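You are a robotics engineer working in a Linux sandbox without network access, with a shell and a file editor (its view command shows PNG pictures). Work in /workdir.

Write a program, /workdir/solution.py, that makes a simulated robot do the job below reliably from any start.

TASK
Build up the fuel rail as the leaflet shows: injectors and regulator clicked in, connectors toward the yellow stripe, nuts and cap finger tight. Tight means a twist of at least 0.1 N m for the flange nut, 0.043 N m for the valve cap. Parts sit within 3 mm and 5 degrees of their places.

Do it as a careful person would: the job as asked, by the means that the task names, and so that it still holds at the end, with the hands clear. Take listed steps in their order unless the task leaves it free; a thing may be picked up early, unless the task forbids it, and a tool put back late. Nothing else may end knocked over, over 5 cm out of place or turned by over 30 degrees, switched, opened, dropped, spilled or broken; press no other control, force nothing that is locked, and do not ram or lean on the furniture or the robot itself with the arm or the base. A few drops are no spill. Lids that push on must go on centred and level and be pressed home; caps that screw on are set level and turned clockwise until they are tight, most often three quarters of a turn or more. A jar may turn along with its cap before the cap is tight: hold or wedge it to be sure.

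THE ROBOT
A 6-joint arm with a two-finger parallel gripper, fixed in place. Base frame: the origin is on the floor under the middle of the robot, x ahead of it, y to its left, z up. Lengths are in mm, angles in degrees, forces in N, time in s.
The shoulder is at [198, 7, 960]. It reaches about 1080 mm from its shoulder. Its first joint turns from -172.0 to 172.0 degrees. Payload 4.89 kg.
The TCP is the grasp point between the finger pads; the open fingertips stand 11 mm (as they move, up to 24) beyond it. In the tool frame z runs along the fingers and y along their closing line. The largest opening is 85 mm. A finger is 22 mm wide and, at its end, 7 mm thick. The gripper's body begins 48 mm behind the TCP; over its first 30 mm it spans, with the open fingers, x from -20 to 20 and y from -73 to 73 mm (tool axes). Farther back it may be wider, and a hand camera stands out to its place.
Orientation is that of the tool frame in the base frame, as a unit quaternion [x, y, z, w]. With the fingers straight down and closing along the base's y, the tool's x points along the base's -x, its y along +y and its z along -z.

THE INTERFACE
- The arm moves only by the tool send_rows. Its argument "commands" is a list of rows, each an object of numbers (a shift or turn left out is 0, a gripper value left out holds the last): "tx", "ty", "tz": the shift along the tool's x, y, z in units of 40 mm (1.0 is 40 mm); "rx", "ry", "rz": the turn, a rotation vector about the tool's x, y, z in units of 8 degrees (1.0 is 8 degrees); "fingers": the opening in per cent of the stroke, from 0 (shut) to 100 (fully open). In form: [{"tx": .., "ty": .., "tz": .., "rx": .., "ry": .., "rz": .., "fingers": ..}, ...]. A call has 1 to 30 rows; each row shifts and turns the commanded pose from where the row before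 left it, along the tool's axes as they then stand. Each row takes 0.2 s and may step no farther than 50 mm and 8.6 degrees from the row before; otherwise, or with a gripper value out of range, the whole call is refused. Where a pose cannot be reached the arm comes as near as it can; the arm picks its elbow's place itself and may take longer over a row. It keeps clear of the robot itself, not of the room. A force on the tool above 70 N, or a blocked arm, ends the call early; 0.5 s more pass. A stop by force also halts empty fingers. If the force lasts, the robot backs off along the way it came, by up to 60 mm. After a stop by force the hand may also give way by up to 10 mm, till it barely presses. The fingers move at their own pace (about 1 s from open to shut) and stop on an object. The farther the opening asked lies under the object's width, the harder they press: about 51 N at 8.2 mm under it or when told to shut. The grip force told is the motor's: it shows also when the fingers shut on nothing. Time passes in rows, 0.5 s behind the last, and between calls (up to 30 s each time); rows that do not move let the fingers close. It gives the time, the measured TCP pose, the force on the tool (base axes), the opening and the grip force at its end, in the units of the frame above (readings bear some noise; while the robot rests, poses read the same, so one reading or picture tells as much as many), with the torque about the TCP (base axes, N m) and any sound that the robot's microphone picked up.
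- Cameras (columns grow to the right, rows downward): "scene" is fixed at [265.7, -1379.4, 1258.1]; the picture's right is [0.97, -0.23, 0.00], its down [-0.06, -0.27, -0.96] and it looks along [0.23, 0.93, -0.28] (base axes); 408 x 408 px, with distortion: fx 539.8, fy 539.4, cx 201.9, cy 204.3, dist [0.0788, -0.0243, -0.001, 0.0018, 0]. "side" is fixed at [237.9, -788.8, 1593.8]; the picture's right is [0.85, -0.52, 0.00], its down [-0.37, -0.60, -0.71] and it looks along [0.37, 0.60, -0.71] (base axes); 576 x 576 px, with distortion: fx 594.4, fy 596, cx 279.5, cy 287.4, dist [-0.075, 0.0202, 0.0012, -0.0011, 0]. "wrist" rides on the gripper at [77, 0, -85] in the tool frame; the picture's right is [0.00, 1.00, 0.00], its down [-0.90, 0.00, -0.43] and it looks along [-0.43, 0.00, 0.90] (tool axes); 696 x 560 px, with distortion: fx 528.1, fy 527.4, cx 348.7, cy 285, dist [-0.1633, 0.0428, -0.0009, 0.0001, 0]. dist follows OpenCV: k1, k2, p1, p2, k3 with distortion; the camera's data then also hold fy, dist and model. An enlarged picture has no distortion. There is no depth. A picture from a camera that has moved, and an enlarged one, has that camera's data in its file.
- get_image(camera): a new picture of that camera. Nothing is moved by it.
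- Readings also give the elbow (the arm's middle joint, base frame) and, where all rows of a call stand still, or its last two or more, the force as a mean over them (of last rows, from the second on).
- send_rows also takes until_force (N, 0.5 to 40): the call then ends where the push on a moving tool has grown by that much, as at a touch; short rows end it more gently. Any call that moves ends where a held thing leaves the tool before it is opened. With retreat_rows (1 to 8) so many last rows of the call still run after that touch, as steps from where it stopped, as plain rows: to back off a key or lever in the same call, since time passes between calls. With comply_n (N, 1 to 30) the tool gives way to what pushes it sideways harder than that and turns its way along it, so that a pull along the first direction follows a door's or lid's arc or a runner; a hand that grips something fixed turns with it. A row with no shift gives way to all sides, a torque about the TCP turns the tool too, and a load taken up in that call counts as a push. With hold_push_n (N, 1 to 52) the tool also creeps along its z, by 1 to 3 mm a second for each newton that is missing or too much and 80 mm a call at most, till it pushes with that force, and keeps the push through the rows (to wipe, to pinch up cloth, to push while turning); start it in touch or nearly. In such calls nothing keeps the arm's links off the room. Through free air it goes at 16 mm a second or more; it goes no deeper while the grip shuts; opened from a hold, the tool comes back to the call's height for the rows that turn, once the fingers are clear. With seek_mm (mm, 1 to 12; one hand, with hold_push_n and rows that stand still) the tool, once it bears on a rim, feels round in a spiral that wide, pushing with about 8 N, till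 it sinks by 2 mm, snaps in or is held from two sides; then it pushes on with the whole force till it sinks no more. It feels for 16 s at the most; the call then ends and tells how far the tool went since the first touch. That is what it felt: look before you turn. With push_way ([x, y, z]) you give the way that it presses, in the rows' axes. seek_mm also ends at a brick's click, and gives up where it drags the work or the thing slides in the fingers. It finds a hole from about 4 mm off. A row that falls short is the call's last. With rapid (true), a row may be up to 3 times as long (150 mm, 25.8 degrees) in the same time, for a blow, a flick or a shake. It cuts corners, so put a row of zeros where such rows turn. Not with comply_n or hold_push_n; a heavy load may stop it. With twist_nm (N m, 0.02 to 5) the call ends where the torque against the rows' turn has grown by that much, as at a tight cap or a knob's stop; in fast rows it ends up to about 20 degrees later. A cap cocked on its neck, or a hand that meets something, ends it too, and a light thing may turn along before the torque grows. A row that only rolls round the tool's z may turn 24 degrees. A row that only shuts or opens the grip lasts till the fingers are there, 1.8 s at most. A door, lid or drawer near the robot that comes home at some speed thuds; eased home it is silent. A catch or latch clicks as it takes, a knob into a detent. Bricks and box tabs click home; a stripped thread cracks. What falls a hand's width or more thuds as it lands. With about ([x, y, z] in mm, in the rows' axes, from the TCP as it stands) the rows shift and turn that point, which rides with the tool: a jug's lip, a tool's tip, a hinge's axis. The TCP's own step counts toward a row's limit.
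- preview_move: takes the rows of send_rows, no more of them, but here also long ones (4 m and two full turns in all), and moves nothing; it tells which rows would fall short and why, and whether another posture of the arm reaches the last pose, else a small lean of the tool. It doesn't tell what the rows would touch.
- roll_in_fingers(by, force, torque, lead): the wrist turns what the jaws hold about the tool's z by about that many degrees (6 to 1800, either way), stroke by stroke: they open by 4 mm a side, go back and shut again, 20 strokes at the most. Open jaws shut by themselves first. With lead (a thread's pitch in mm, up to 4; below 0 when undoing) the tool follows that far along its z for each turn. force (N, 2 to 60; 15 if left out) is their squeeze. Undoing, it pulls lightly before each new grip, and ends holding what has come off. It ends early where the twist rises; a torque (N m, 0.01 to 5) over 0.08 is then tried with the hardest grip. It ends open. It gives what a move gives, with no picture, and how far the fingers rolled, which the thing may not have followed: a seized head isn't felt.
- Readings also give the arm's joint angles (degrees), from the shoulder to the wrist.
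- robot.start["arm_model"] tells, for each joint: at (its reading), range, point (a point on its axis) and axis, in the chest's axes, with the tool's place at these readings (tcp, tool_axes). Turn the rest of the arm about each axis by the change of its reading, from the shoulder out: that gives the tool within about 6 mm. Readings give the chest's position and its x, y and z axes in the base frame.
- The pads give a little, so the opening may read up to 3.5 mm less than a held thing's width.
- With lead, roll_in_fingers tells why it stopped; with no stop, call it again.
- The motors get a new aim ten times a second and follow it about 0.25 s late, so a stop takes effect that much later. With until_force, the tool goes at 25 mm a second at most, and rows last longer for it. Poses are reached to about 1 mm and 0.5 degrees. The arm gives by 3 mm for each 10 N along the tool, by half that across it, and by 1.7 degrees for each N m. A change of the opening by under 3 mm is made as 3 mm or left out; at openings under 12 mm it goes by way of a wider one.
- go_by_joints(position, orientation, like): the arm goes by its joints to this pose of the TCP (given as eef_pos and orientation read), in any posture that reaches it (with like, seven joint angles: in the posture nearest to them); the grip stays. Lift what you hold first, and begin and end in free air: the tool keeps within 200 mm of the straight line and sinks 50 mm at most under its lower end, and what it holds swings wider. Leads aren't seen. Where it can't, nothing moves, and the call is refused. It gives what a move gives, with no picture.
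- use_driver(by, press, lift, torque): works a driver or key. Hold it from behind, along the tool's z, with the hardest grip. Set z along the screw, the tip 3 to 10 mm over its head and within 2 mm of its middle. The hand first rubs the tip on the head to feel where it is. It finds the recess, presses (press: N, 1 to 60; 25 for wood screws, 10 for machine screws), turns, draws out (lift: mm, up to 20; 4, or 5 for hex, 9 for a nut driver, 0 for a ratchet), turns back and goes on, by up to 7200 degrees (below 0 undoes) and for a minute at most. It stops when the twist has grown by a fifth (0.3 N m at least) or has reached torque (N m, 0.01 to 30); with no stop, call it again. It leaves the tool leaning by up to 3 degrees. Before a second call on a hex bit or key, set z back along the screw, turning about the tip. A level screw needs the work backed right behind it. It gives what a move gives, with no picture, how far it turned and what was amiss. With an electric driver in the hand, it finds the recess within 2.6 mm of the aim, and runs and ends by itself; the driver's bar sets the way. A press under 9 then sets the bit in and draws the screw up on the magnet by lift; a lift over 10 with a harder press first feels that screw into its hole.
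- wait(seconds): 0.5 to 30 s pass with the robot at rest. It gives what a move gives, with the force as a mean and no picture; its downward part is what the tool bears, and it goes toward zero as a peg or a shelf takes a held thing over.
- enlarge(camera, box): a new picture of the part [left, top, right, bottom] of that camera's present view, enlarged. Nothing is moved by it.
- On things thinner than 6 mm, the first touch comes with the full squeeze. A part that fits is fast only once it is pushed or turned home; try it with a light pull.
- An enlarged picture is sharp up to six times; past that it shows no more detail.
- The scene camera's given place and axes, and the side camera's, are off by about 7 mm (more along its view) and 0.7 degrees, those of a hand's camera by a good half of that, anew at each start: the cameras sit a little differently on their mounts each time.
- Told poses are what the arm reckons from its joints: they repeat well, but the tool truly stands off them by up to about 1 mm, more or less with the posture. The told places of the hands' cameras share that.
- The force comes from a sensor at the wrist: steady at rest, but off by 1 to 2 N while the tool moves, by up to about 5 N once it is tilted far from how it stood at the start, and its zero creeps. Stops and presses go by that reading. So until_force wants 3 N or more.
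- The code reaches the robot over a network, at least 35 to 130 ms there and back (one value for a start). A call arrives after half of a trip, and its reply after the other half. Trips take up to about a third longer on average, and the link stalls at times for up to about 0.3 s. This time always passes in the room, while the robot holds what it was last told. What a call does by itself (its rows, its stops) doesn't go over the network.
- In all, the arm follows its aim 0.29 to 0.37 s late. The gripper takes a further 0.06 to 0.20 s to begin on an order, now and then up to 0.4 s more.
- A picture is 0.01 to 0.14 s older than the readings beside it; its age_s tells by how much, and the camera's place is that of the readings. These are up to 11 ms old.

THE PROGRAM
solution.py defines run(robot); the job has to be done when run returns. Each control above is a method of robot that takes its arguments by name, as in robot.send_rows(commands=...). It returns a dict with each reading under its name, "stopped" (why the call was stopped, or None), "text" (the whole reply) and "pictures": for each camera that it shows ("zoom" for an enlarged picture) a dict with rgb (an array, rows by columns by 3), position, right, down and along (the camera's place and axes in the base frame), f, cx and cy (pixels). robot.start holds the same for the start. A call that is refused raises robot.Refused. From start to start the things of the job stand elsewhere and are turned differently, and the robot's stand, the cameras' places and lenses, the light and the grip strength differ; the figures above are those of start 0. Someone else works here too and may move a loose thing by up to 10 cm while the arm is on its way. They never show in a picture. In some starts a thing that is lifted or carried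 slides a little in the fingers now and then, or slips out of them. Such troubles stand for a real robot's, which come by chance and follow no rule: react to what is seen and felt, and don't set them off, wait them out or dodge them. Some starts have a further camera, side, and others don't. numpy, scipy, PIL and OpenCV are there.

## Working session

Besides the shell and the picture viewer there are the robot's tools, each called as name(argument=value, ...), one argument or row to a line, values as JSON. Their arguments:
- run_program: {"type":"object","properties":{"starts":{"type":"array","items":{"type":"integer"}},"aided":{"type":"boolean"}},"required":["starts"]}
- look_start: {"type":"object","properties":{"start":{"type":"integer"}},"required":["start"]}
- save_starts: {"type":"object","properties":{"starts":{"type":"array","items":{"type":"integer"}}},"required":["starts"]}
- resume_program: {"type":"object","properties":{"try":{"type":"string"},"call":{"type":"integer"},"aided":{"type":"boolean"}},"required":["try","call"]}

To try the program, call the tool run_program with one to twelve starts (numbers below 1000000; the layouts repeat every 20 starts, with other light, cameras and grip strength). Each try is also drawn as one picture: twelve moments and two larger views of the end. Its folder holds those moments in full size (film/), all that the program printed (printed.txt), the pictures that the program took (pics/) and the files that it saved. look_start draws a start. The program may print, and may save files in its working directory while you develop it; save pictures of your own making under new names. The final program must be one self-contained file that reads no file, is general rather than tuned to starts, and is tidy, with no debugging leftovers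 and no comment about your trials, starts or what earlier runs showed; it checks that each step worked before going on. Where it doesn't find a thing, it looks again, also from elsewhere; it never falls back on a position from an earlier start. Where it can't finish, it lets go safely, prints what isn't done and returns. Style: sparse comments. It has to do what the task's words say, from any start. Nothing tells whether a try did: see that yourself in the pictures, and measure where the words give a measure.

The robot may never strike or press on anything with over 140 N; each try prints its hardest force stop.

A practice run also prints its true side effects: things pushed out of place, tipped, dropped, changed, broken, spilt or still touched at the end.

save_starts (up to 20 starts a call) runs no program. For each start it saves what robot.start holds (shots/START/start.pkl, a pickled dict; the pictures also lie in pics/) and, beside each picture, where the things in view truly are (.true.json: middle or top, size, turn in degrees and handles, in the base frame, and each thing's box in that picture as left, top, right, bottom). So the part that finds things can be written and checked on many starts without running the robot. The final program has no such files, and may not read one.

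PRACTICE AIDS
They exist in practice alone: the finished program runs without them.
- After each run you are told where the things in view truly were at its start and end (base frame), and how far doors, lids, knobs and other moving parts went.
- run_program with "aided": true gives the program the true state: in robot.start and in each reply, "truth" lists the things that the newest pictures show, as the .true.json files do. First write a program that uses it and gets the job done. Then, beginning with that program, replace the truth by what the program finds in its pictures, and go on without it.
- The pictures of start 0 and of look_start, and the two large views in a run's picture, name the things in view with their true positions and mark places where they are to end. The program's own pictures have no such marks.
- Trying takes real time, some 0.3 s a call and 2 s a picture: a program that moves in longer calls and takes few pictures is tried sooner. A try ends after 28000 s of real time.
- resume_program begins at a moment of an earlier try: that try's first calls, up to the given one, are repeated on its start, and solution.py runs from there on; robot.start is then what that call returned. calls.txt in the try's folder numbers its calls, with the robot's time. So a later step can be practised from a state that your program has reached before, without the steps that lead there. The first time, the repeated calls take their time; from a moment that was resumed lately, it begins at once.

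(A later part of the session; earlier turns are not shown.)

```bash
cd /workdir && cat src/h_plan.py src/c_parts.py
```

```text
# ---------------------------------------------------------------- planning

STAND_OFF, LIFT, HOVER = 70.0, 40.0, 14.0


@dataclass
class Grasp:
    """The tool's pose in a part's frame."""
    tool: np.ndarray
    width: float
    cost: float


def grasps(centre, width, closings, leans, depth, cost=0.0):
    """Grasps around a point: the closing line turned about z, the fingers leaned about the closing line."""
    spots = [(0, d) for d in (11, 8, 5.5, 3.5) if d <= depth] + [(-6, 5), (6, 5), (-8, 3), (8, 3), (-4, 1), (4, 1)]
    angles = [(closing - 90, 180 + lean) for closing, lean in product(closings, leans)]
    return [Grasp(frame(axes, centre + axes @ [aside, 0, deep - fingertip(width)]), width,
                  cost + 0.15 * (depth - deep) + 0.1 * abs(aside))
            for axes in Rotation.from_euler('ZY', angles, degrees=True).as_matrix() for aside, deep in spots]


LEANS = range(-150, 151, 15)
GRASPS = {
    INJECTOR: (grasps((0, 0, 38), 19, (90, 270), LEANS, 11)
               + grasps((7.2, 0, 41), 33.4, (0, 180), LEANS, 11, 0.2)
               + grasps((7.2, 0, 41), 34.1, (-9, 9, 171, 189), LEANS, 11, 0.6)
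               + grasps((0, 0, 62), 13.5, ROUND, LEANS, 8, 2)
               + grasps((0, 0, 20), 21, ROUND, LEANS, 8, 3)
               + grasps((0, 0, 5), 14.1, ROUND, range(45, 151, 15), 5.5, 4)),
    RAIL: [grasp for x in (0, -15, 15) for grasp in grasps((x, 0, 25), 22, (90, 270), range(-45, 46, 15), 11, abs(x) / 5)],
    REGULATOR: grasps((0, 0, 25), 37, ROUND, LEANS, 11),
    NUT: grasps((0, 0, 6), 13, range(30, 360, 60), LEANS, 3.5),
    CAP: grasps((0, 0, 9), 15.7, ROUND, LEANS, 5.5),
}


@dataclass
class Seat:
    """A place for a part in the frame of its host, and how far the part slides in to get there."""
    host: Thing
    place: np.ndarray
    entry: float = 0.0
    final: bool = False

    @property
    def pose(self):
        return self.host.pose @ self.place


@dataclass
class Transfer:
    thing: Thing
    grasp: Grasp
    opening: float
    seat: Seat
    release: float


def lean_of(pose):
    return np.degrees(np.arccos(np.clip(-pose[..., 2, 2], -1, 1)))


class Planner:
    """Finds grasps, ways and viewpoints at which the robot has room."""

    def __init__(self, start, scene):
        self.kinematics, self.scene = Kinematics(start), scene
        self.stand = slab((-120, 120), (-120, 120), (-1000, 60), shift(self.kinematics.base))

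    def room(self, pose, points, obstacles, far=15.0):
        """The least gap left by the arm, and by these points of the tool's frame."""
        joints = self.kinematics.solve(pose, 2)
        if joints is None:
            return -np.inf
        points, links = carry(pose, points), self.kinematics.links(joints)
        if np.linalg.norm(points[::12, None] - links[:10], axis=2).min() < 70:
            return -np.inf
        return min(obstacles.clearance(points, 0, far), obstacles.clearance(links, 60, far), self.stand.clearance(points, 0, far))

    def travel(self, a, b):
        a, b = self.kinematics.solve(a, 0), self.kinematics.solve(b)
        return np.inf if a is None or b is None else norm((b - a) * [2, 2, 1, 1, 1, 0.5])

    def joint_line(self, a, b):
        """Poses, each a row apart, on the way on which all joints move evenly."""
        ends, count = (self.kinematics.solve(a, 0), self.kinematics.solve(b, 0)), 1
        if ends[0] is None or ends[1] is None:
            return straight(a, b, 40, 7)
        while True:
            poses = [self.kinematics.pose(joints) for joints in np.linspace(*ends, count + 1)]
            steps = np.array([difference(p, q) for p, q in zip(poses, poses[1:])])
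            excess = np.max(np.linalg.norm(steps.reshape(-1, 2, 3), axis=2) / [42, 7.5])
            if excess <= 1:
                return poses[1:]
            count = int(np.ceil(count * excess))

    def raised(self, pose, height):
        """The pose at this height, drawn in toward the robot as far as it takes to be in reach."""
        inward = unit((self.kinematics.base - pose[:3, 3]) * [1, 1, 0])
        poses = (shift(max(height - pose[2, 3], 0) * Z + d * inward) @ pose for d in (0, 30, 70, 130, 200, -60, -120))
        return next((p for p in poses if self.kinematics.solve(p) is not None), pose)

    def upright(self, pose, tucked):
        """The pose with the fingers straight down, where the wrist has room to roll; if asked, with the arm drawn in."""
        joints = self.kinematics.solve(pose, 0)
        if joints is None:
            return pose
        lift, bend = (5, 100) if tucked else joints[1:3]
        return self.kinematics.pose([joints[0], lift, bend, lift + bend, 90, joints[5]])

    def route(self, start, goal, points, obstacles):
        """A low, free way for the hand with its load."""
        def free(poses):
            between = (p for a, b in zip([start] + poses, poses) for p in straight(a, b, 22, 8))
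            return all(self.room(p, points, obstacles) >= needed(p) for p in between)

        def needed(pose):
            return min(14, *(room - 1 + norm(pose[:3, 3] - end[:3, 3]) / 6 for end, room in ends))

        ends = [(end, self.room(end, points, obstacles)) for end in (start, goal)]
        floor = min(start[2, 3], goal[2, 3])
        corners = (start, goal), (start @ shift(-80 * Z), goal @ shift(-80 * Z))
        for detour, corner, rise in product((None, 'upright', 'tucked'), corners, (0, 40, 80, 130, 180, 250, 330, 420)):
            first, last = (self.raised(pose, floor + rise) for pose in corner)
            middle = [self.raised(self.upright(pose, detour == 'tucked'), floor + rise) for pose in (first, last) if detour]
            stops = [start, first, *middle, last, goal]
            poses = [p for a, b in zip(stops, stops[1:]) if norm(difference(a, b)) > 0.01 for p in self.joint_line(a, b)]
            if free(poses):
                return poses
        raise Trouble('there is no free way for the arm')

    def viewpoints(self, start, point, distance, yaws=range(0, 360, 30), unlike=(), without=None):
        """Poses from which the camera has a point in the middle of its picture, the handiest first."""
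        options = []
        for tilt, side, yaw in product((1, 15, 30, 45), range(0, 360, 30), yaws):
            way = np.cos(np.radians(tilt)) * Z + np.sin(np.radians(tilt)) * heading(side)
            pose = pointing(-way, heading(yaw), point + distance * way) @ inverse(MOUNT)
            if (tilt > 1 or side == 0) and all(angle_between(way, eye - point) > 25 for eye in unlike):
                options.append((tilt + lean_of(pose) / 2 + self.travel(start, pose) / 4, pose))
        obstacles, screens = self.scene.obstacles(), self.scene.solids(without)
        for cost, pose in sorted(options, key=lambda option: option[0]):
            eye = (pose @ MOUNT)[:3, 3]
            if (cost < np.inf and screens.cast(eye, unit(point - eye)[None])[0][0] > distance - 40
                    and self.room(pose, hand_shape(round(OPEN)).points, obstacles, 25) >= 25):
                yield pose

    def opening(self, kind, pose, grasp, rise, obstacles, margin):
        """How far the fingers can open around a part at this pose; None if it cannot be taken or left there."""
        def clear(gap, poses, solids, least):
            return all(self.room(p, hand_shape(round(gap)).points, solids, least + 1) > least for p in poses)

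        tool = pose @ grasp.tool
        if not clear(grasp.width, [tool], self.scene.top(), 1.2):
            return None
        own = kind.shape.solids.at(pose)
        if own.clearance(carry(tool, hand_shape(round(grasp.width + 2)).points), 0, 1) < 0:
            return None
        if not clear(grasp.width, [shift(h * Z) @ tool for h in np.linspace(0, rise, 4)], obstacles, margin):
            return None
        way = [tool @ shift(-d * Z) for d in (0, 8, 18, 30, 48, STAND_OFF)]
        for gap in (grasp.width + 14, grasp.width + 9, grasp.width + 5):
            if clear(gap, way, obstacles, margin) and clear(gap, way, Solids.join([own, self.scene.top()]), 1.2):
                return gap
        return None

    def landing(self, start, kind, grasp, seats, obstacles):
        """The nearest seat at which a part held like this can be left, and the opening for that."""
        ways = [(self.travel(start, seat.pose @ grasp.tool), seat) for seat in seats]
        for _, seat in sorted((way for way in ways if way[0] < np.inf), key=lambda way: way[0]):
            release = self.opening(kind, seat.pose, grasp, seat.entry + LIFT, obstacles, 1.0)
            if release:
                return seat, release
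        return None

    def transfer(self, start, thing, seats, steepest, margin):
        """The handiest way to bring a thing to one of the seats, with the tool leaning there by no more than steepest."""
        if not seats:
            return None
        options, grasps = [], GRASPS[thing.kind]
        tools = np.array([grasp.tool for grasp in grasps])
        here, there = thing.pose @ tools, seats[0].pose @ tools
        leans, askew = (lean_of(here), lean_of(there)), np.abs(here[:, 2, 1])
        costs = (leans[0] / 35) ** 2 + (leans[1] / 45) ** 2 + 4 * askew
        for grasp in thing.tried:
            costs += 2 * (np.abs(tools - grasp.tool)[:, :3, :3].max((1, 2)) < 0.35)
        for i in np.flatnonzero((leans[0] < 70) & (leans[1] <= steepest) & (askew < 0.6)):
            options.append((grasps[i].cost + costs[i] + self.travel(start, here[i]) / 400, grasps[i]))
        obstacles = self.scene.hindrances(thing)
        for cost, grasp in sorted(options, key=lambda option: option[0]):
            opening = cost < np.inf and self.opening(thing.kind, thing.pose, grasp, LIFT, obstacles, margin)
            landing = opening and self.landing(thing.pose @ grasp.tool, thing.kind, grasp, seats, obstacles)
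            if landing:
                return Transfer(thing, grasp, opening, *landing)
        return None
# ---------------------------------------------------------------- the things of the job

# The manifold's frame lies on the bench, with x along the bores and -y toward the stripe.
BORES = (-105, -35, 35, 105)
STUDS = ((-70, 28), (70, 28))
BOSS_TOP, POST_TOP, STUD_TOP = 52.0, 125.0, 140.0
# The rail's frame lies under its cups.
BAR_Z, EAR_UNDER, EAR_TOP = 23.1, 29.7, 34.5
PORT_X, PORT_TOP, VALVE_X, VALVE_BASE, VALVE_TOP = 125.0, 45.8, -125.0, 37.4, 45.3
INJECTOR_STUB, REGULATOR_STUB = 13.2, 10.0
REGULATOR_SEAT, CAP_SEAT = 36.8, 38.3
NUT_SEAT = POST_TOP + EAR_TOP - EAR_UNDER
BENCH = 740.0           # a first guess at the bench's height, until it is measured
WORK_SIDE, WORK_FRONT, WORK_BACK = 640, -240, 350  # the clear part of the bench around the manifold
OPEN = 85.2
MOUNT = pointing([-0.4302, 0, 0.9028], Y, [76.3, -1.2, -84.7])


def manifold_shape(fine=True):
    s = Shape(5)
    s.box((-174.7, 174.7), (-61.7, 61.7), (0, 7.7), BLACK)
    s.box((-150, 150), (-23, 45), (7.7, 36), STEEL, edges=False)
    s.box((-148.2, 148.2), (-22.7, -16.5), (36, 36.3), YELLOW)
    for x, y in product((-165, 165), (-52, 52)):
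        s.turned([(6.5, 7.7), (6.5, 12)], STEEL, shift([x, y, 0]), edges=False)
    for x in BORES:
        place = shift([x, 0, 0])
        s.turned([(13.9, 36), (13.9, BOSS_TOP)], STEEL, place, fine)
        s.turned([(13.6, 23), (13.6, 43.9)], STEEL, place @ shift(22 * Z) @ spin(X, 90), fine)
        if fine:
            s.ring(8.4, BOSS_TOP, place)
            s.ring(7.2, BOSS_TOP - 1.3, place, sunk=2)
    for x, y in STUDS:
        s.turned([(11, 36), (9, POST_TOP)], STEEL, shift([x, y, 0]), fine)
        s.turned([(3.95, POST_TOP), (3.95, STUD_TOP - 0.8), (3.3, STUD_TOP)], STEEL, shift([x, y, 0]), fine)
    return s.done()


def block_shape(half_x, half_y, height, holes, radius):
    s = Shape(5)
    s.box((-half_x, half_x), (-half_y, half_y), (0, height), WHITE)
    for x, y in holes:
        s.hole(radius, height, shift([x, y, 0]))
    for way in (-1, 1):
        s.box((way * half_x, way * (half_x + 21.9)), (-11.9, 11.9), (0, 2.7), BLACK)
        s.turned([(4.7, 2.7), (4.7, 6)], STEEL, shift([way * (half_x + 12), 0, 0]), edges=False)
    return s.done()


def leaflet_shape():
    s = Shape(10)
    s.box((-210, 210), (0, 3), (0, 298), STEEL, spin(X, -27.5))
    return s.done()


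def injector_shape():
    s = Shape(2)
    s.turned([(5.1, 0), (7.05, 2.5), (7.05, 5.2)], STEEL)
    s.turned([(7.15, 5.2), (7.15, 7.35)], BLUE)
    s.turned([(7.05, 7.35), (7.05, INJECTOR_STUB)], STEEL)
    s.turned([(10.5, INJECTOR_STUB), (10.5, 25.4)], STEEL)
    s.turned([(9.5, 25.4), (9.5, 49.5), (6.5, 53.45)], GREEN)
    s.turned([(6.5, 53.45), (6.5, 60.3)], STEEL)
    s.turned([(6.75, 60.3), (6.75, 62.4)], BLUE)
    s.turned([(6.5, 62.4), (6.5, 64.55), (4, 68)], STEEL)
    s.box((6.5, 23.9), (-6.75, 6.75), (35.3, 46.6), BLACK)
    return s.done()


def rail_shape():
    s = Shape(3)
    corners, axis = np.array([(7.9, 7.1), (-7.9, 7.1), (-7.9, -7.1), (7.9, -7.1)]), shift(BAR_Z * Z) @ pointing(X, Y)
    section = np.repeat(corners, 3, 0) + 3 * heading(np.add.outer([0, 90, 180, 270], [0, 45, 90]).ravel())[:, :2]
    for x in (-145, -72.5, 0, 72.5):
        s.prism(section, x, x + 72.5, STEEL, axis, edges=False)
        for y, z in corners:
            s.fillet((x, y, BAR_Z + z), (x + 72.5, y, BAR_Z + z), 3, np.sign([0, y, z]))
    for x, z in product((-142, 142), (-7.1, 7.1)):
        s.fillet((x, -8, BAR_Z + z), (x, 8, BAR_Z + z), 3, np.sign([x, 0, z]))
    for x in BORES:
        s.turned([(11.4, 0), (11.4, 13)], STEEL, shift([x, 0, 0]))
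    for x, y in STUDS:
        s.turned([(10.9, EAR_UNDER), (10.9, EAR_TOP)], STEEL, shift([x, y, 0]))
        s.ring(4.4, EAR_TOP, shift([x, y, 0]))
        s.box((x - 7.8, x + 7.8), (10, y - 7.6), (EAR_UNDER, EAR_TOP), STEEL)
    s.turned([(12.9, 33.2), (12.9, PORT_TOP)], STEEL, shift(PORT_X * X))
    s.ring(7.5, PORT_TOP, shift(PORT_X * X))
    s.ring(6.3, PORT_TOP - 1, shift(PORT_X * X), sunk=2)
    s.hexagon(12.1, 33.2, VALVE_BASE, BRASS, shift(VALVE_X * X) @ spin(Z, 30))
    s.turned([(3.9, VALVE_BASE), (3.9, VALVE_TOP - 1), (3.1, VALVE_TOP)], BRASS, shift(VALVE_X * X))
    s.turned([(4, 145), (4, 164.3)], STEEL, shift(BAR_Z * Z) @ spin(Y, -90))
    return s.done()


def regulator_shape():
    s = Shape(2.5)
    s.turned([(3.9, 0), (6, 2), (6, REGULATOR_STUB)], STEEL)
    s.turned([(15.9, REGULATOR_STUB), (18.4, 12.8), (18.4, 33.9), (11.9, 40)], BRASS)
    s.contour([(19.7, 21.4), (19.7, 24.5)])
    s.turned([(2.5, 40), (2.5, 50)], BRASS)
    return s.done()


def nut_shape():
    s = Shape(1.5)
    s.turned([(8.85, 0), (8.85, 1.8)], BRASS)
    s.hexagon(13, 1.8, 10.3, BRASS)
    s.hole(4.3, 10.3)
    s.hole(4.3, 0, spin(X, 180))
    return s.done()


def cap_shape():
    s = Shape(2)
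    s.turned([(7.85, 0), (7.85, 15), (6.9, 16)], BLUE)
    s.hole(4, 0, spin(X, 180))
    return s.done()


def fingertip(gap):
    """How far the fingertips stand beyond the TCP at this opening."""
    return np.sqrt(57.5 ** 2 - (gap / 2 - 5.7) ** 2) - 32.5


def pads_shape(gap):
    s = Shape(3)
    tip = fingertip(gap) + 0.45
    for way in (-1, 1):
        inner, back, outer = way * (gap / 2 + np.array([0.15, 1.5, 6.6]))
        s.box((-11, 11), (inner, back), (tip - 37.5, tip), BLACK, edges=False)
        s.box((-11, 11), (back, outer), (tip - 37.5, tip - 4), STEEL, edges=False)
        s.lines += list(np.array([[(-11, inner, tip - 34), (-11, inner, tip - 6)], [(-7, inner, tip), (7, inner, tip)],
                                  [(11, outer, tip - 34), (11, outer, tip - 6)], [(8.75, back, tip), (8.75, outer, tip)]]))
    return s.done()


@lru_cache(None)
def hand_shape(gap):
    s = Shape(4)
    g, tip = gap / 2, fingertip(gap)
    for side in (np.eye(4), spin(Z, 180)):
        s.box((-11, 11), (g, g + 7.5), (tip - 37.5, tip), BLACK, side)
        flat = side @ pointing(X, Y)
        s.prism([(g + 5, tip - 5), (g + 5, tip - 45), (g + 30, tip - 45), (g + 13.5, tip - 5)], -7.5, 7.5, BLACK, flat)
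        s.prism([(g + 1, tip - 38), (g + 1, tip - 56), (g + 33, tip - 56), (g + 33, tip - 44), (g + 15, tip - 38)],
                -14, 14, BLACK, flat)
        s.prism([(g + 1, tip - 50), (8, -96), (66, -96), (68 + g / 7, -56 - g / 2), (g + 33, tip - 50)], -20, 20, BLACK, flat)
    s.box((-20, 20), (-25, 25), (-101, -47), BLACK)
    s.grain = 8
    s.turned([(39, -200), (39, -100)], BLACK)
    s.box((-56, -30), (-18, 18), (-123, -82), BLACK)
    s.box((-18, 18), (-18, 18), (-32, 2), BLACK, MOUNT)
    s.box((-10, 10), (18, 60), (-24, -10), BLACK, MOUNT)
    s.grain = 4
    return s.done()


def turns(yaws, tilt=0, rolls=(0,)):
    return Rotation.from_euler('ZYZ', list(product(yaws, [tilt], rolls)), degrees=True).as_matrix()


def lying(tilt, roll, shape):
    """The pose in which a shape rests on a level top at the origin, tipped and rolled like this."""
    pose = spin(Y, tilt) @ spin(Z, roll) @ shift(-shape.middle)
    return shift(-carry(pose, shape.points)[:, 2].min() * Z) @ pose


@dataclass(eq=False)
class Kind:
    name: str
    shape: Shape
    mark: int           # the stuff by which it is spotted
    anchor: tuple       # the middle of that patch
    area: tuple         # the least and most that is seen of it, in mm2
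    turns: list         # for each way in which it may rest, how it may be turned
    rests: tuple = ()   # tilts and rolls in which it can be laid on the bench; none if it is fixed
    period: int = 360   # it looks the same when turned by this about z; 0 if round
    leeway: tuple = ((0,), (0,))  # how far the patch's middle may lie off the anchor, along x and y
    sure: float = 0.4   # the least share of its edges that a picture has to show

    @property
    def variants(self):
        """Small turns of it, or for the rail the turns that leave its bar in place."""
        if self is RAIL:
            pivot, moves = BAR_Z * Z, [spin(Z, yaw) @ spin(X, roll) for yaw, roll in product((0, 180), (0, 90, 180, 270))]
        else:
            pivot, moves = self.shape.middle * Z, [spin(axis, 10) for axis in (X, -X, Y, -Y)]
            moves += [spin(Z, roll) for roll in range(0, self.period or 1, 20 if self is NUT else 24)]
        return [shift(pivot) @ move @ shift(-pivot) for move in moves]


ROUND = range(0, 360, 15)
SMALL_HOLES, LARGE_HOLES = ((0, 0),), tuple(product((-25, 25), (-30, 30)))
SMALL_TOP, LARGE_TOP = 17.7, 22.0
MANIFOLD = Kind('manifold', manifold_shape(), BLACK, (0, 0, 8), (7000, 50000), [turns(range(0, 360, 4))],
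                leeway=(range(-100, 101, 25), range(-60, 61, 12)))
LARGE_BLOCK = Kind('injector block', block_shape(50, 55, LARGE_TOP, LARGE_HOLES, 7.7), WHITE, (0, 0, 22),
                   (5000, 18000), [turns(range(0, 180, 5))], period=180, leeway=((-20, 0, 20),) * 2)
SMALL_BLOCK = Kind('regulator block', block_shape(30, 30, SMALL_TOP, SMALL_HOLES, 7), WHITE, (0, 0, 18),
                   (1800, 6000), [turns(range(0, 180, 5))], period=180, leeway=((-10, 0, 10),) * 2)
LEAFLET = Kind('leaflet', leaflet_shape(), STEEL, (0, 0, 0), (0, 0), [])
INJECTOR = Kind('injector', injector_shape(), GREEN, (0, 0, 38), (90, 1500),
                [turns(ROUND, 92, (81,)), turns(ROUND, 92, (-81,)), turns(ROUND), turns(ROUND, 180),
                 *(turns(ROUND, tilt, range(0, 360, 30)) for tilt in (35, 60, 77, 92, 107, 128))],
                ((92, 81), (92, -81)))
RAIL = Kind('rail', rail_shape(), STEEL, (0, 0, 26), (2000, 14000),
            [turns(range(0, 360, 3)) @ spin(X, roll)[:3, :3] for roll in (0, 90, -55, -160)],
            ((0, 0),), leeway=(range(-90, 91, 30), (0,)), sure=0.22)
REGULATOR = Kind('regulator', regulator_shape(), BRASS, (0, 0, 25), (450, 2400),
                 [*(turns(range(yaw, yaw + 40, 10), 90) for yaw in range(0, 360, 40)),
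                  *(turns(ROUND, tilt) for tilt in (0, 45, 68, 112, 140))], ((90, 0),), period=0)
NUT = Kind('flange nut', nut_shape(), BRASS, (0, 0, 5), (45, 480),
           [turns(range(0, 60, 10)), turns(range(0, 60, 10), 180), turns(ROUND, 104, (30,))],
           ((0, 0), (104, 30)), period=60)
CAP = Kind('valve cap', cap_shape(), BLUE, (0, 0, 8), (110, 520),
           [turns([0]), turns([0], 180), turns(ROUND, 90)], ((0, 0), (90, 0)), period=0)
NEEDED = {INJECTOR: 4, RAIL: 1, NUT: 2, REGULATOR: 1, CAP: 1}  # in the leaflet's order


@dataclass(eq=False)
class Thing:
    kind: Kind
    pose: np.ndarray
    quality: float = 0.0  # the share of its edges that the pictures showed
    edges: float = 0.0    # how many were sought
    colours: float = 1.0  # how well its patch of colour has the right outline
    seen_from: float = np.inf
    seat: object = None   # where it was put
    fitted: bool = False
    tried: tuple = ()     # the grasps that came to nothing

    @property
    def middle(self):
        return carry(self.pose, self.kind.shape.middle)

    @property
    def solids(self):
        return self.kind.shape.solids.at(self.pose)

    @property
    def merit(self):
        return self.quality ** 2 * self.edges ** 0.7 * self.colours ** 3
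```

```bash
cd /workdir && cat src/i_sight.py src/g_arm.py src/d_kin.py
```

```text
# ---------------------------------------------------------------- getting about and looking

WANTED = (LARGE_BLOCK, SMALL_BLOCK, RAIL, REGULATOR, INJECTOR, CAP, NUT)
# Points around the manifold to look at, each with the camera's distance.
STATIONS = ((380, 30, 540), (0, 30, 540), (-380, 30, 540),
            *((x, y, 400) for y in (-100, 170) for x in (-450, -150, 150, 450)[::1 if y < 0 else -1]))


class Worker:
    """The arm with its camera, and what it knows of the bench."""

    def __init__(self, robot):
        self.robot, self.arm, self.scene = robot, Arm(robot), Scene()
        self.planner = Planner(robot.start, self.scene)
        self.lens = View(robot.start['pictures']['wrist'], np.zeros(3), np.eye(4), self.arm.pose, OPEN)
        self.bench, self.offset = None, np.eye(4)
        self.held, self.hold, self.missed = None, None, None
        self.eyes = {station: [] for station in STATIONS}

    def go(self, pose):
        for _ in range(3):
            points = hand_shape(round(self.arm.gap)).points
            if self.held:
                points = np.vstack([points, carry(self.hold, self.held.kind.shape.points)])
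            poses = self.planner.route(self.arm.aim, pose, points, self.scene.obstacles(self.held))
            if not poses or self.arm.follow(poses):
                return
            self.check_hold()
        raise Trouble('the arm does not get where it should')

    def reach(self, pose):
        try:
            self.go(pose)
            return True
        except Trouble:
            return False

    def check_hold(self):
        if self.held and self.arm.stopped:
            self.arm.wait()
        if self.held and self.arm.gap < 6:
            thing, self.held = self.held, None
            self.lose(thing, self.arm.pose[:3, 3], 'is not in the fingers')

    def lose(self, thing, point, words):
        self.scene.things.remove(thing)
        self.missed = point
        raise Trouble(f'the {thing.kind.name} {words}')

    def look(self, points=None):
        """A picture of the hand camera, enlarged around some points if they are given."""
        if points is None:
            picture = self.robot.get_image(camera='wrist')['pictures']['wrist']
        else:
            camera = self.arm.pose @ inverse(self.lens.tool) @ self.lens.told @ self.offset
            pixels, size = self.lens.project(points, camera), self.lens.size
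            low, high = np.clip(pixels.min(0), 0, size), np.clip(pixels.max(0), 0, size)
            half = size * np.clip(np.max((high - low) / size), 1 / 6, 1) / 2
            middle = np.clip((low + high) / 2, half, size - half)
            box = np.r_[middle - half, middle + half].round().astype(int).tolist()
            picture = self.robot.enlarge(camera='wrist', box=box)['pictures']['zoom']
        if self.bench is None:
            self.bench = bench_shade(picture['rgb'])
        return View(picture, self.bench, self.offset, self.arm.pose, self.arm.gap)

    def look_at(self, point, radius):
        return self.look(ball(point, radius))

    def face(self, point, distance, **wishes):
        """Takes the camera to where it sees a point; tells whether it could."""
        return any(map(self.reach, islice(self.planner.viewpoints(self.arm.aim, point, distance, **wishes), 3)))

    def find_manifold(self):
        """Finds the manifold from high up, and learns from it how the camera sits on the hand."""
        scene, base = self.scene, self.planner.kinematics.base
        scene.fences = [slab((-3000, 3000), (-3000, 3000), (0, min(300, self.arm.pose[2, 3] - BENCH - 40)), shift(BENCH * Z))]
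        pictures = self.robot.start['pictures']
        fixed = pictures.get('side', pictures['scene'])
        aim = np.array(fixed['position']) + np.array(fixed['along']) * (BENCH - fixed['position'][2]) / fixed['along'][2]
        for reach, turn in product((480, 700), (0, -35, 35, -70, 70, -105, 105)):
            side = bearing(aim - base) + turn
            if not self.face(base * [1, 1, 0] + reach * heading(side) + BENCH * Z, 600, yaws=[side + 90]):
                continue
            self.bench = None
            found = scene.spot(MANIFOLD, self.look())
            if found and found[0].quality > 0.2:
                pose, views = found[0].pose, []
                for x, yaw in ((0, 90), (-150, 0), (150, -90)):
                    if self.face(carry(pose, [x, 0, 30]), 470, yaws=[bearing(pose[:3, 3] - base) + yaw]):
                        views.append(self.look())
                        if len(views) == 1:
                            pose = (scene.spot(MANIFOLD, views[0]) + found)[0].pose
                manifold, offset = calibrate(views, pose) if len(views) > 1 else (found[0], self.offset)
                if manifold.quality > 0.5:
                    self.offset, scene.level = offset, manifold.pose[2, 3]
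                    scene.things.append(manifold)
                    return views
        raise Trouble('the manifold is not to be seen')

    def survey(self):
        """Learns where everything is."""
        scene, views = self.scene, self.find_manifold()
        manifold = scene.first(MANIFOLD).pose
        leaflet = scene.find_leaflet(views)
        scene.things.append(leaflet)
        for station in STATIONS[:3]:
            self.visit(station)
        scene.fences = [slab((-1500, 1500), (WORK_BACK, 1500), (0, 330), manifold),
                        slab((-235, 235), (-10, 190), (0, 305), leaflet.pose @ spin(X, -27.5))]
        self.search(WANTED, stations=STATIONS[3:])

    def visit(self, station):
        """Looks at a stretch of the bench, each time from another side."""
        scene, manifold, eyes = self.scene, self.scene.first(MANIFOLD).pose, self.eyes.get(station, [])
        if self.face(carry(manifold, [*station[:2], 0]), station[2], unlike=eyes[-3:],
                     yaws=bearing(manifold[:3, 0]) + np.arange(0, 360, 90)):
            eyes.append((self.arm.pose @ MOUNT)[:3, 3])
            self.scan()
        rail = scene.first(RAIL)
        if rail and not rail.fitted and rail.seen_from > 450 and self.face(rail.middle, 420, without=rail):
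            scene.things.remove(rail)
            self.scan()

    def search(self, kinds, near=None, stations=STATIONS):
        """Looks over the bench, first around a point, until all things of these kinds are known."""
        if near is not None:
            spot = carry(inverse(self.scene.first(MANIFOLD).pose), near)[:2]
            stations = [(*spot, 420), *sorted(stations, key=lambda station: norm(station[:2] - spot))]
        self.missed = None
        for station in stations:
            if any(self.scene.lacks(kind) for kind in kinds):
                self.visit(station)

    def scan(self):
        """Forgets the loose things that are gone from their places in view, and takes note of new ones."""
        scene, view = self.scene, self.look()
        scene.things = [thing for thing in scene.things if not scene.gone(thing, view)]
        for kind in WANTED:
            for pixel in scene.evidence(view).patches(kind, scene.level + 15) if scene.lacks(kind) else ():
                point = view.on_level(pixel, scene.level + 15)
                if scene.lacks(kind) and scene.on_bench(point) and view.shows(pixel, 20):
                    close = view if kind is RAIL else self.look_at(point, kind.shape.radius + 15)
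                    for thing in scene.spot(kind, close, near=point, within=kind.shape.radius + 5)[:1]:
                        if thing.quality > kind.sure:
                            scene.things.append(scene.rest(thing, close))

    def locate(self, thing):
        """Measures a thing anew from where the camera is."""
        scene, kind = self.scene, thing.kind
        view = self.look_at(thing.middle, kind.shape.radius + 12)
        found = [scene.settle(kind, thing.pose, [view], thing, rough) for rough in (2, 6)]
        if not (thing.seat and max(t.quality * t.colours ** 3 for t in found) > 0.45):
            found += scene.spot(kind, view, thing, thing.middle, kind.shape.radius + 10)
        found = [t for t in found if t.quality > 0.35]
        if not found:
            self.lose(thing, thing.middle, 'is not where it was')
        best = scene.rest(max(found, key=lambda t: t.merit), view)
        if apart(kind, best.pose, thing.pose)[0] > 6:
            thing.seat = None
        thing.pose, thing.seen_from = turned_like(kind, best.pose, thing.pose), best.seen_from
# ---------------------------------------------------------------- moves

ROW, ROW_UNITS = ('tx', 'ty', 'tz', 'rx', 'ry', 'rz'), np.array([40, 40, 40, 8, 8, 8])
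GIVE = 0.3  # mm for each newton along the tool


class Arm:
    """Sends the moves and keeps the last readings."""

    def __init__(self, robot):
        self.robot, self.clicks = robot, 0
        self.read(robot.start)

    def read(self, reply, aim=None):
        self.pose = frame(Rotation.from_quat(reply['orientation']).as_matrix(), reply['eef_pos'])
        self.gap, self.squeeze, self.force = reply['finger_gap'], reply['grasp_force'], np.array(reply['force'])
        self.stopped, self.text = reply.get('stopped'), reply.get('text', '')
        self.clicks += sum(line.count('snap') + line.count('click') for line in self.text.splitlines() if line.startswith('heard'))
        there = aim is not None and not self.stopped and np.all(np.abs(difference(aim, self.pose)) < [2, 2, 2, 1, 1, 1])
        self.aim = aim if there else self.pose
        return there

    def follow(self, poses, rest=1, **options):
        """Goes through the poses, with a row for each; tells whether it got to their end."""
        poses = poses + poses[-1:] * rest
        for first in range(0, len(poses), 30):
            part = poses[first:first + 30]
            rows = [dict(zip(ROW, (difference(a, b) / ROW_UNITS).tolist())) for a, b in zip([self.aim] + part, part)]
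            if not self.read(self.robot.send_rows(commands=rows, **options), part[-1]):
                return False
        return True

    def slide(self, pose, step=20.0, **options):
        return self.follow(straight(self.aim, pose, step), **options)

    def creep(self, pose):
        """Goes slowly, which leaves no error across the way but a steady one; the next move makes that good."""
        if self.slide(pose, 4):
            self.aim = frame(self.aim[:3, :3], self.pose[:3, 3])

    def grip(self, gap):
        if abs(gap - self.gap) > 1.5:
            self.read(self.robot.send_rows(commands=[{'fingers': float(np.clip(100 * gap / OPEN, 0, 100))}]), self.aim)

    def wait(self):
        self.read(self.robot.wait(seconds=1.0), self.aim)

    def push(self, force, rows=8, **options):
        """Pushes straight down for a while."""
        way = (-self.pose[2, :3]).tolist()
        self.read(self.robot.send_rows(commands=[{}] * rows, hold_push_n=force, push_way=way, **options))

    def ease(self):
        """Takes the push off without moving."""
        for _ in range(3):
            if self.force[2] > 3:
                self.aim = self.pose
                self.slide(shift(GIVE * self.force[2] * Z) @ self.pose)

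    def roll(self, angle, pitch, torque):
        """Turns a screw stroke by stroke; tells how far the fingers rolled."""
        reply = self.robot.roll_in_fingers(by=angle, force=20, torque=torque, lead=pitch if angle > 0 else -pitch)
        self.read(reply)
        return abs(reply['fingers rolled'])
# ---------------------------------------------------------------- the arm

class Kinematics:
    """The six joints, in the posture with the elbow up and the wrist bent down."""

    def __init__(self, start):
        model = start['arm_model']
        point, axis = np.array(model['point']), np.array(model['axis'])
        self.limits = np.delete(np.array(model['range']), 2, axis=0)
        self.base = np.array(start['chest position']) + point[0]
        flat = point - np.outer(point @ axis[1], axis[1])
        self.upper, self.fore = norm(flat[3] - flat[2]), norm(flat[4] - flat[3])
        self.hand = float((model['tcp'] - point[5]) @ axis[6])
        self.wrist = float((point[4] - model['tcp']) @ axis[5])
        self.aside = float((model['tcp'] - point[0] - self.hand * axis[6]) @ axis[1])

    def chain(self, joints):
        """The tool's pose, the elbow, the wrist's first joint and that joint's axis."""
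        pan, lift, bend, nod, swing, roll = np.radians(joints)
        out, side = heading(joints[0]), heading(joints[0] + 90)
        elbow = self.base + self.upper * (np.sin(lift) * out + np.cos(lift) * Z)
        wrist = elbow + self.fore * (np.sin(lift + bend) * out + np.cos(lift + bend) * Z)
        pitch = lift + bend - nod
        link = np.cos(pitch) * out - np.sin(pitch) * Z
        z = -(np.sin(pitch) * out + np.cos(pitch) * Z) * np.sin(swing) + side * np.cos(swing)
        x = -link * np.cos(roll) - np.cross(z, link) * np.sin(roll)
        origin = wrist + self.aside * side + self.wrist * link + self.hand * z
        return frame(np.column_stack([x, np.cross(z, x), z]), origin), elbow, wrist, side

    def pose(self, joints):
        return self.chain(joints)[0]

    def solve(self, pose, spare=4.0):
        """The joint angles for a pose, or None where it is out of easy reach."""
        x, z = pose[:3, 0], pose[:3, 2]
        centre = pose[:3, 3] - self.hand * z - self.base
        reach = np.hypot(centre[0], centre[1])
        if reach < 2 * self.aside:
            return None
        pan = bearing(centre) - np.degrees(np.arcsin(self.aside / reach))
        out, side = heading(pan), heading(pan + 90)
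        swing = np.arccos(np.clip(z @ side, -1, 1))
        pitch = np.arctan2(-z @ out, -z[2])
        link = np.cos(pitch) * out - np.sin(pitch) * Z
        wrist = centre - self.wrist * link
        r, h = wrist @ out, wrist[2]
        cosine = (r * r + h * h - self.upper ** 2 - self.fore ** 2) / (2 * self.upper * self.fore)
        if abs(cosine) > 1 or np.sin(swing) < 0.42:
            return None
        bend = np.arccos(cosine)
        lift = np.arctan2(r, h) - np.arctan2(self.fore * np.sin(bend), self.upper + self.fore * cosine)
        roll = np.arctan2(-x @ np.cross(z, link), -x @ link)
        joints = np.r_[pan, np.degrees([lift, bend, lift + bend - pitch, swing, roll])]
        margin = spare * np.array([1, 1, 4, 1, 1, 1])
        if np.any(joints < self.limits[:, 0] + margin) or np.any(joints > self.limits[:, 1] - margin):
            return None
        return joints

    def links(self, joints):
        """Points along the middle of the forearm and the wrist."""
        pose, elbow, wrist, side = self.chain(joints)
        second = wrist + self.aside * side
        third = pose[:3, 3] - self.hand * pose[:3, 2]
        rods = [(elbow, wrist, 10), (wrist - 15 * side, second, 5), (second - 15 * unit(third - second), third, 4),
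                (third - 15 * pose[:3, 2], third + 40 * pose[:3, 2], 3)]
        return np.vstack([np.linspace(*rod) for rod in rods])
```

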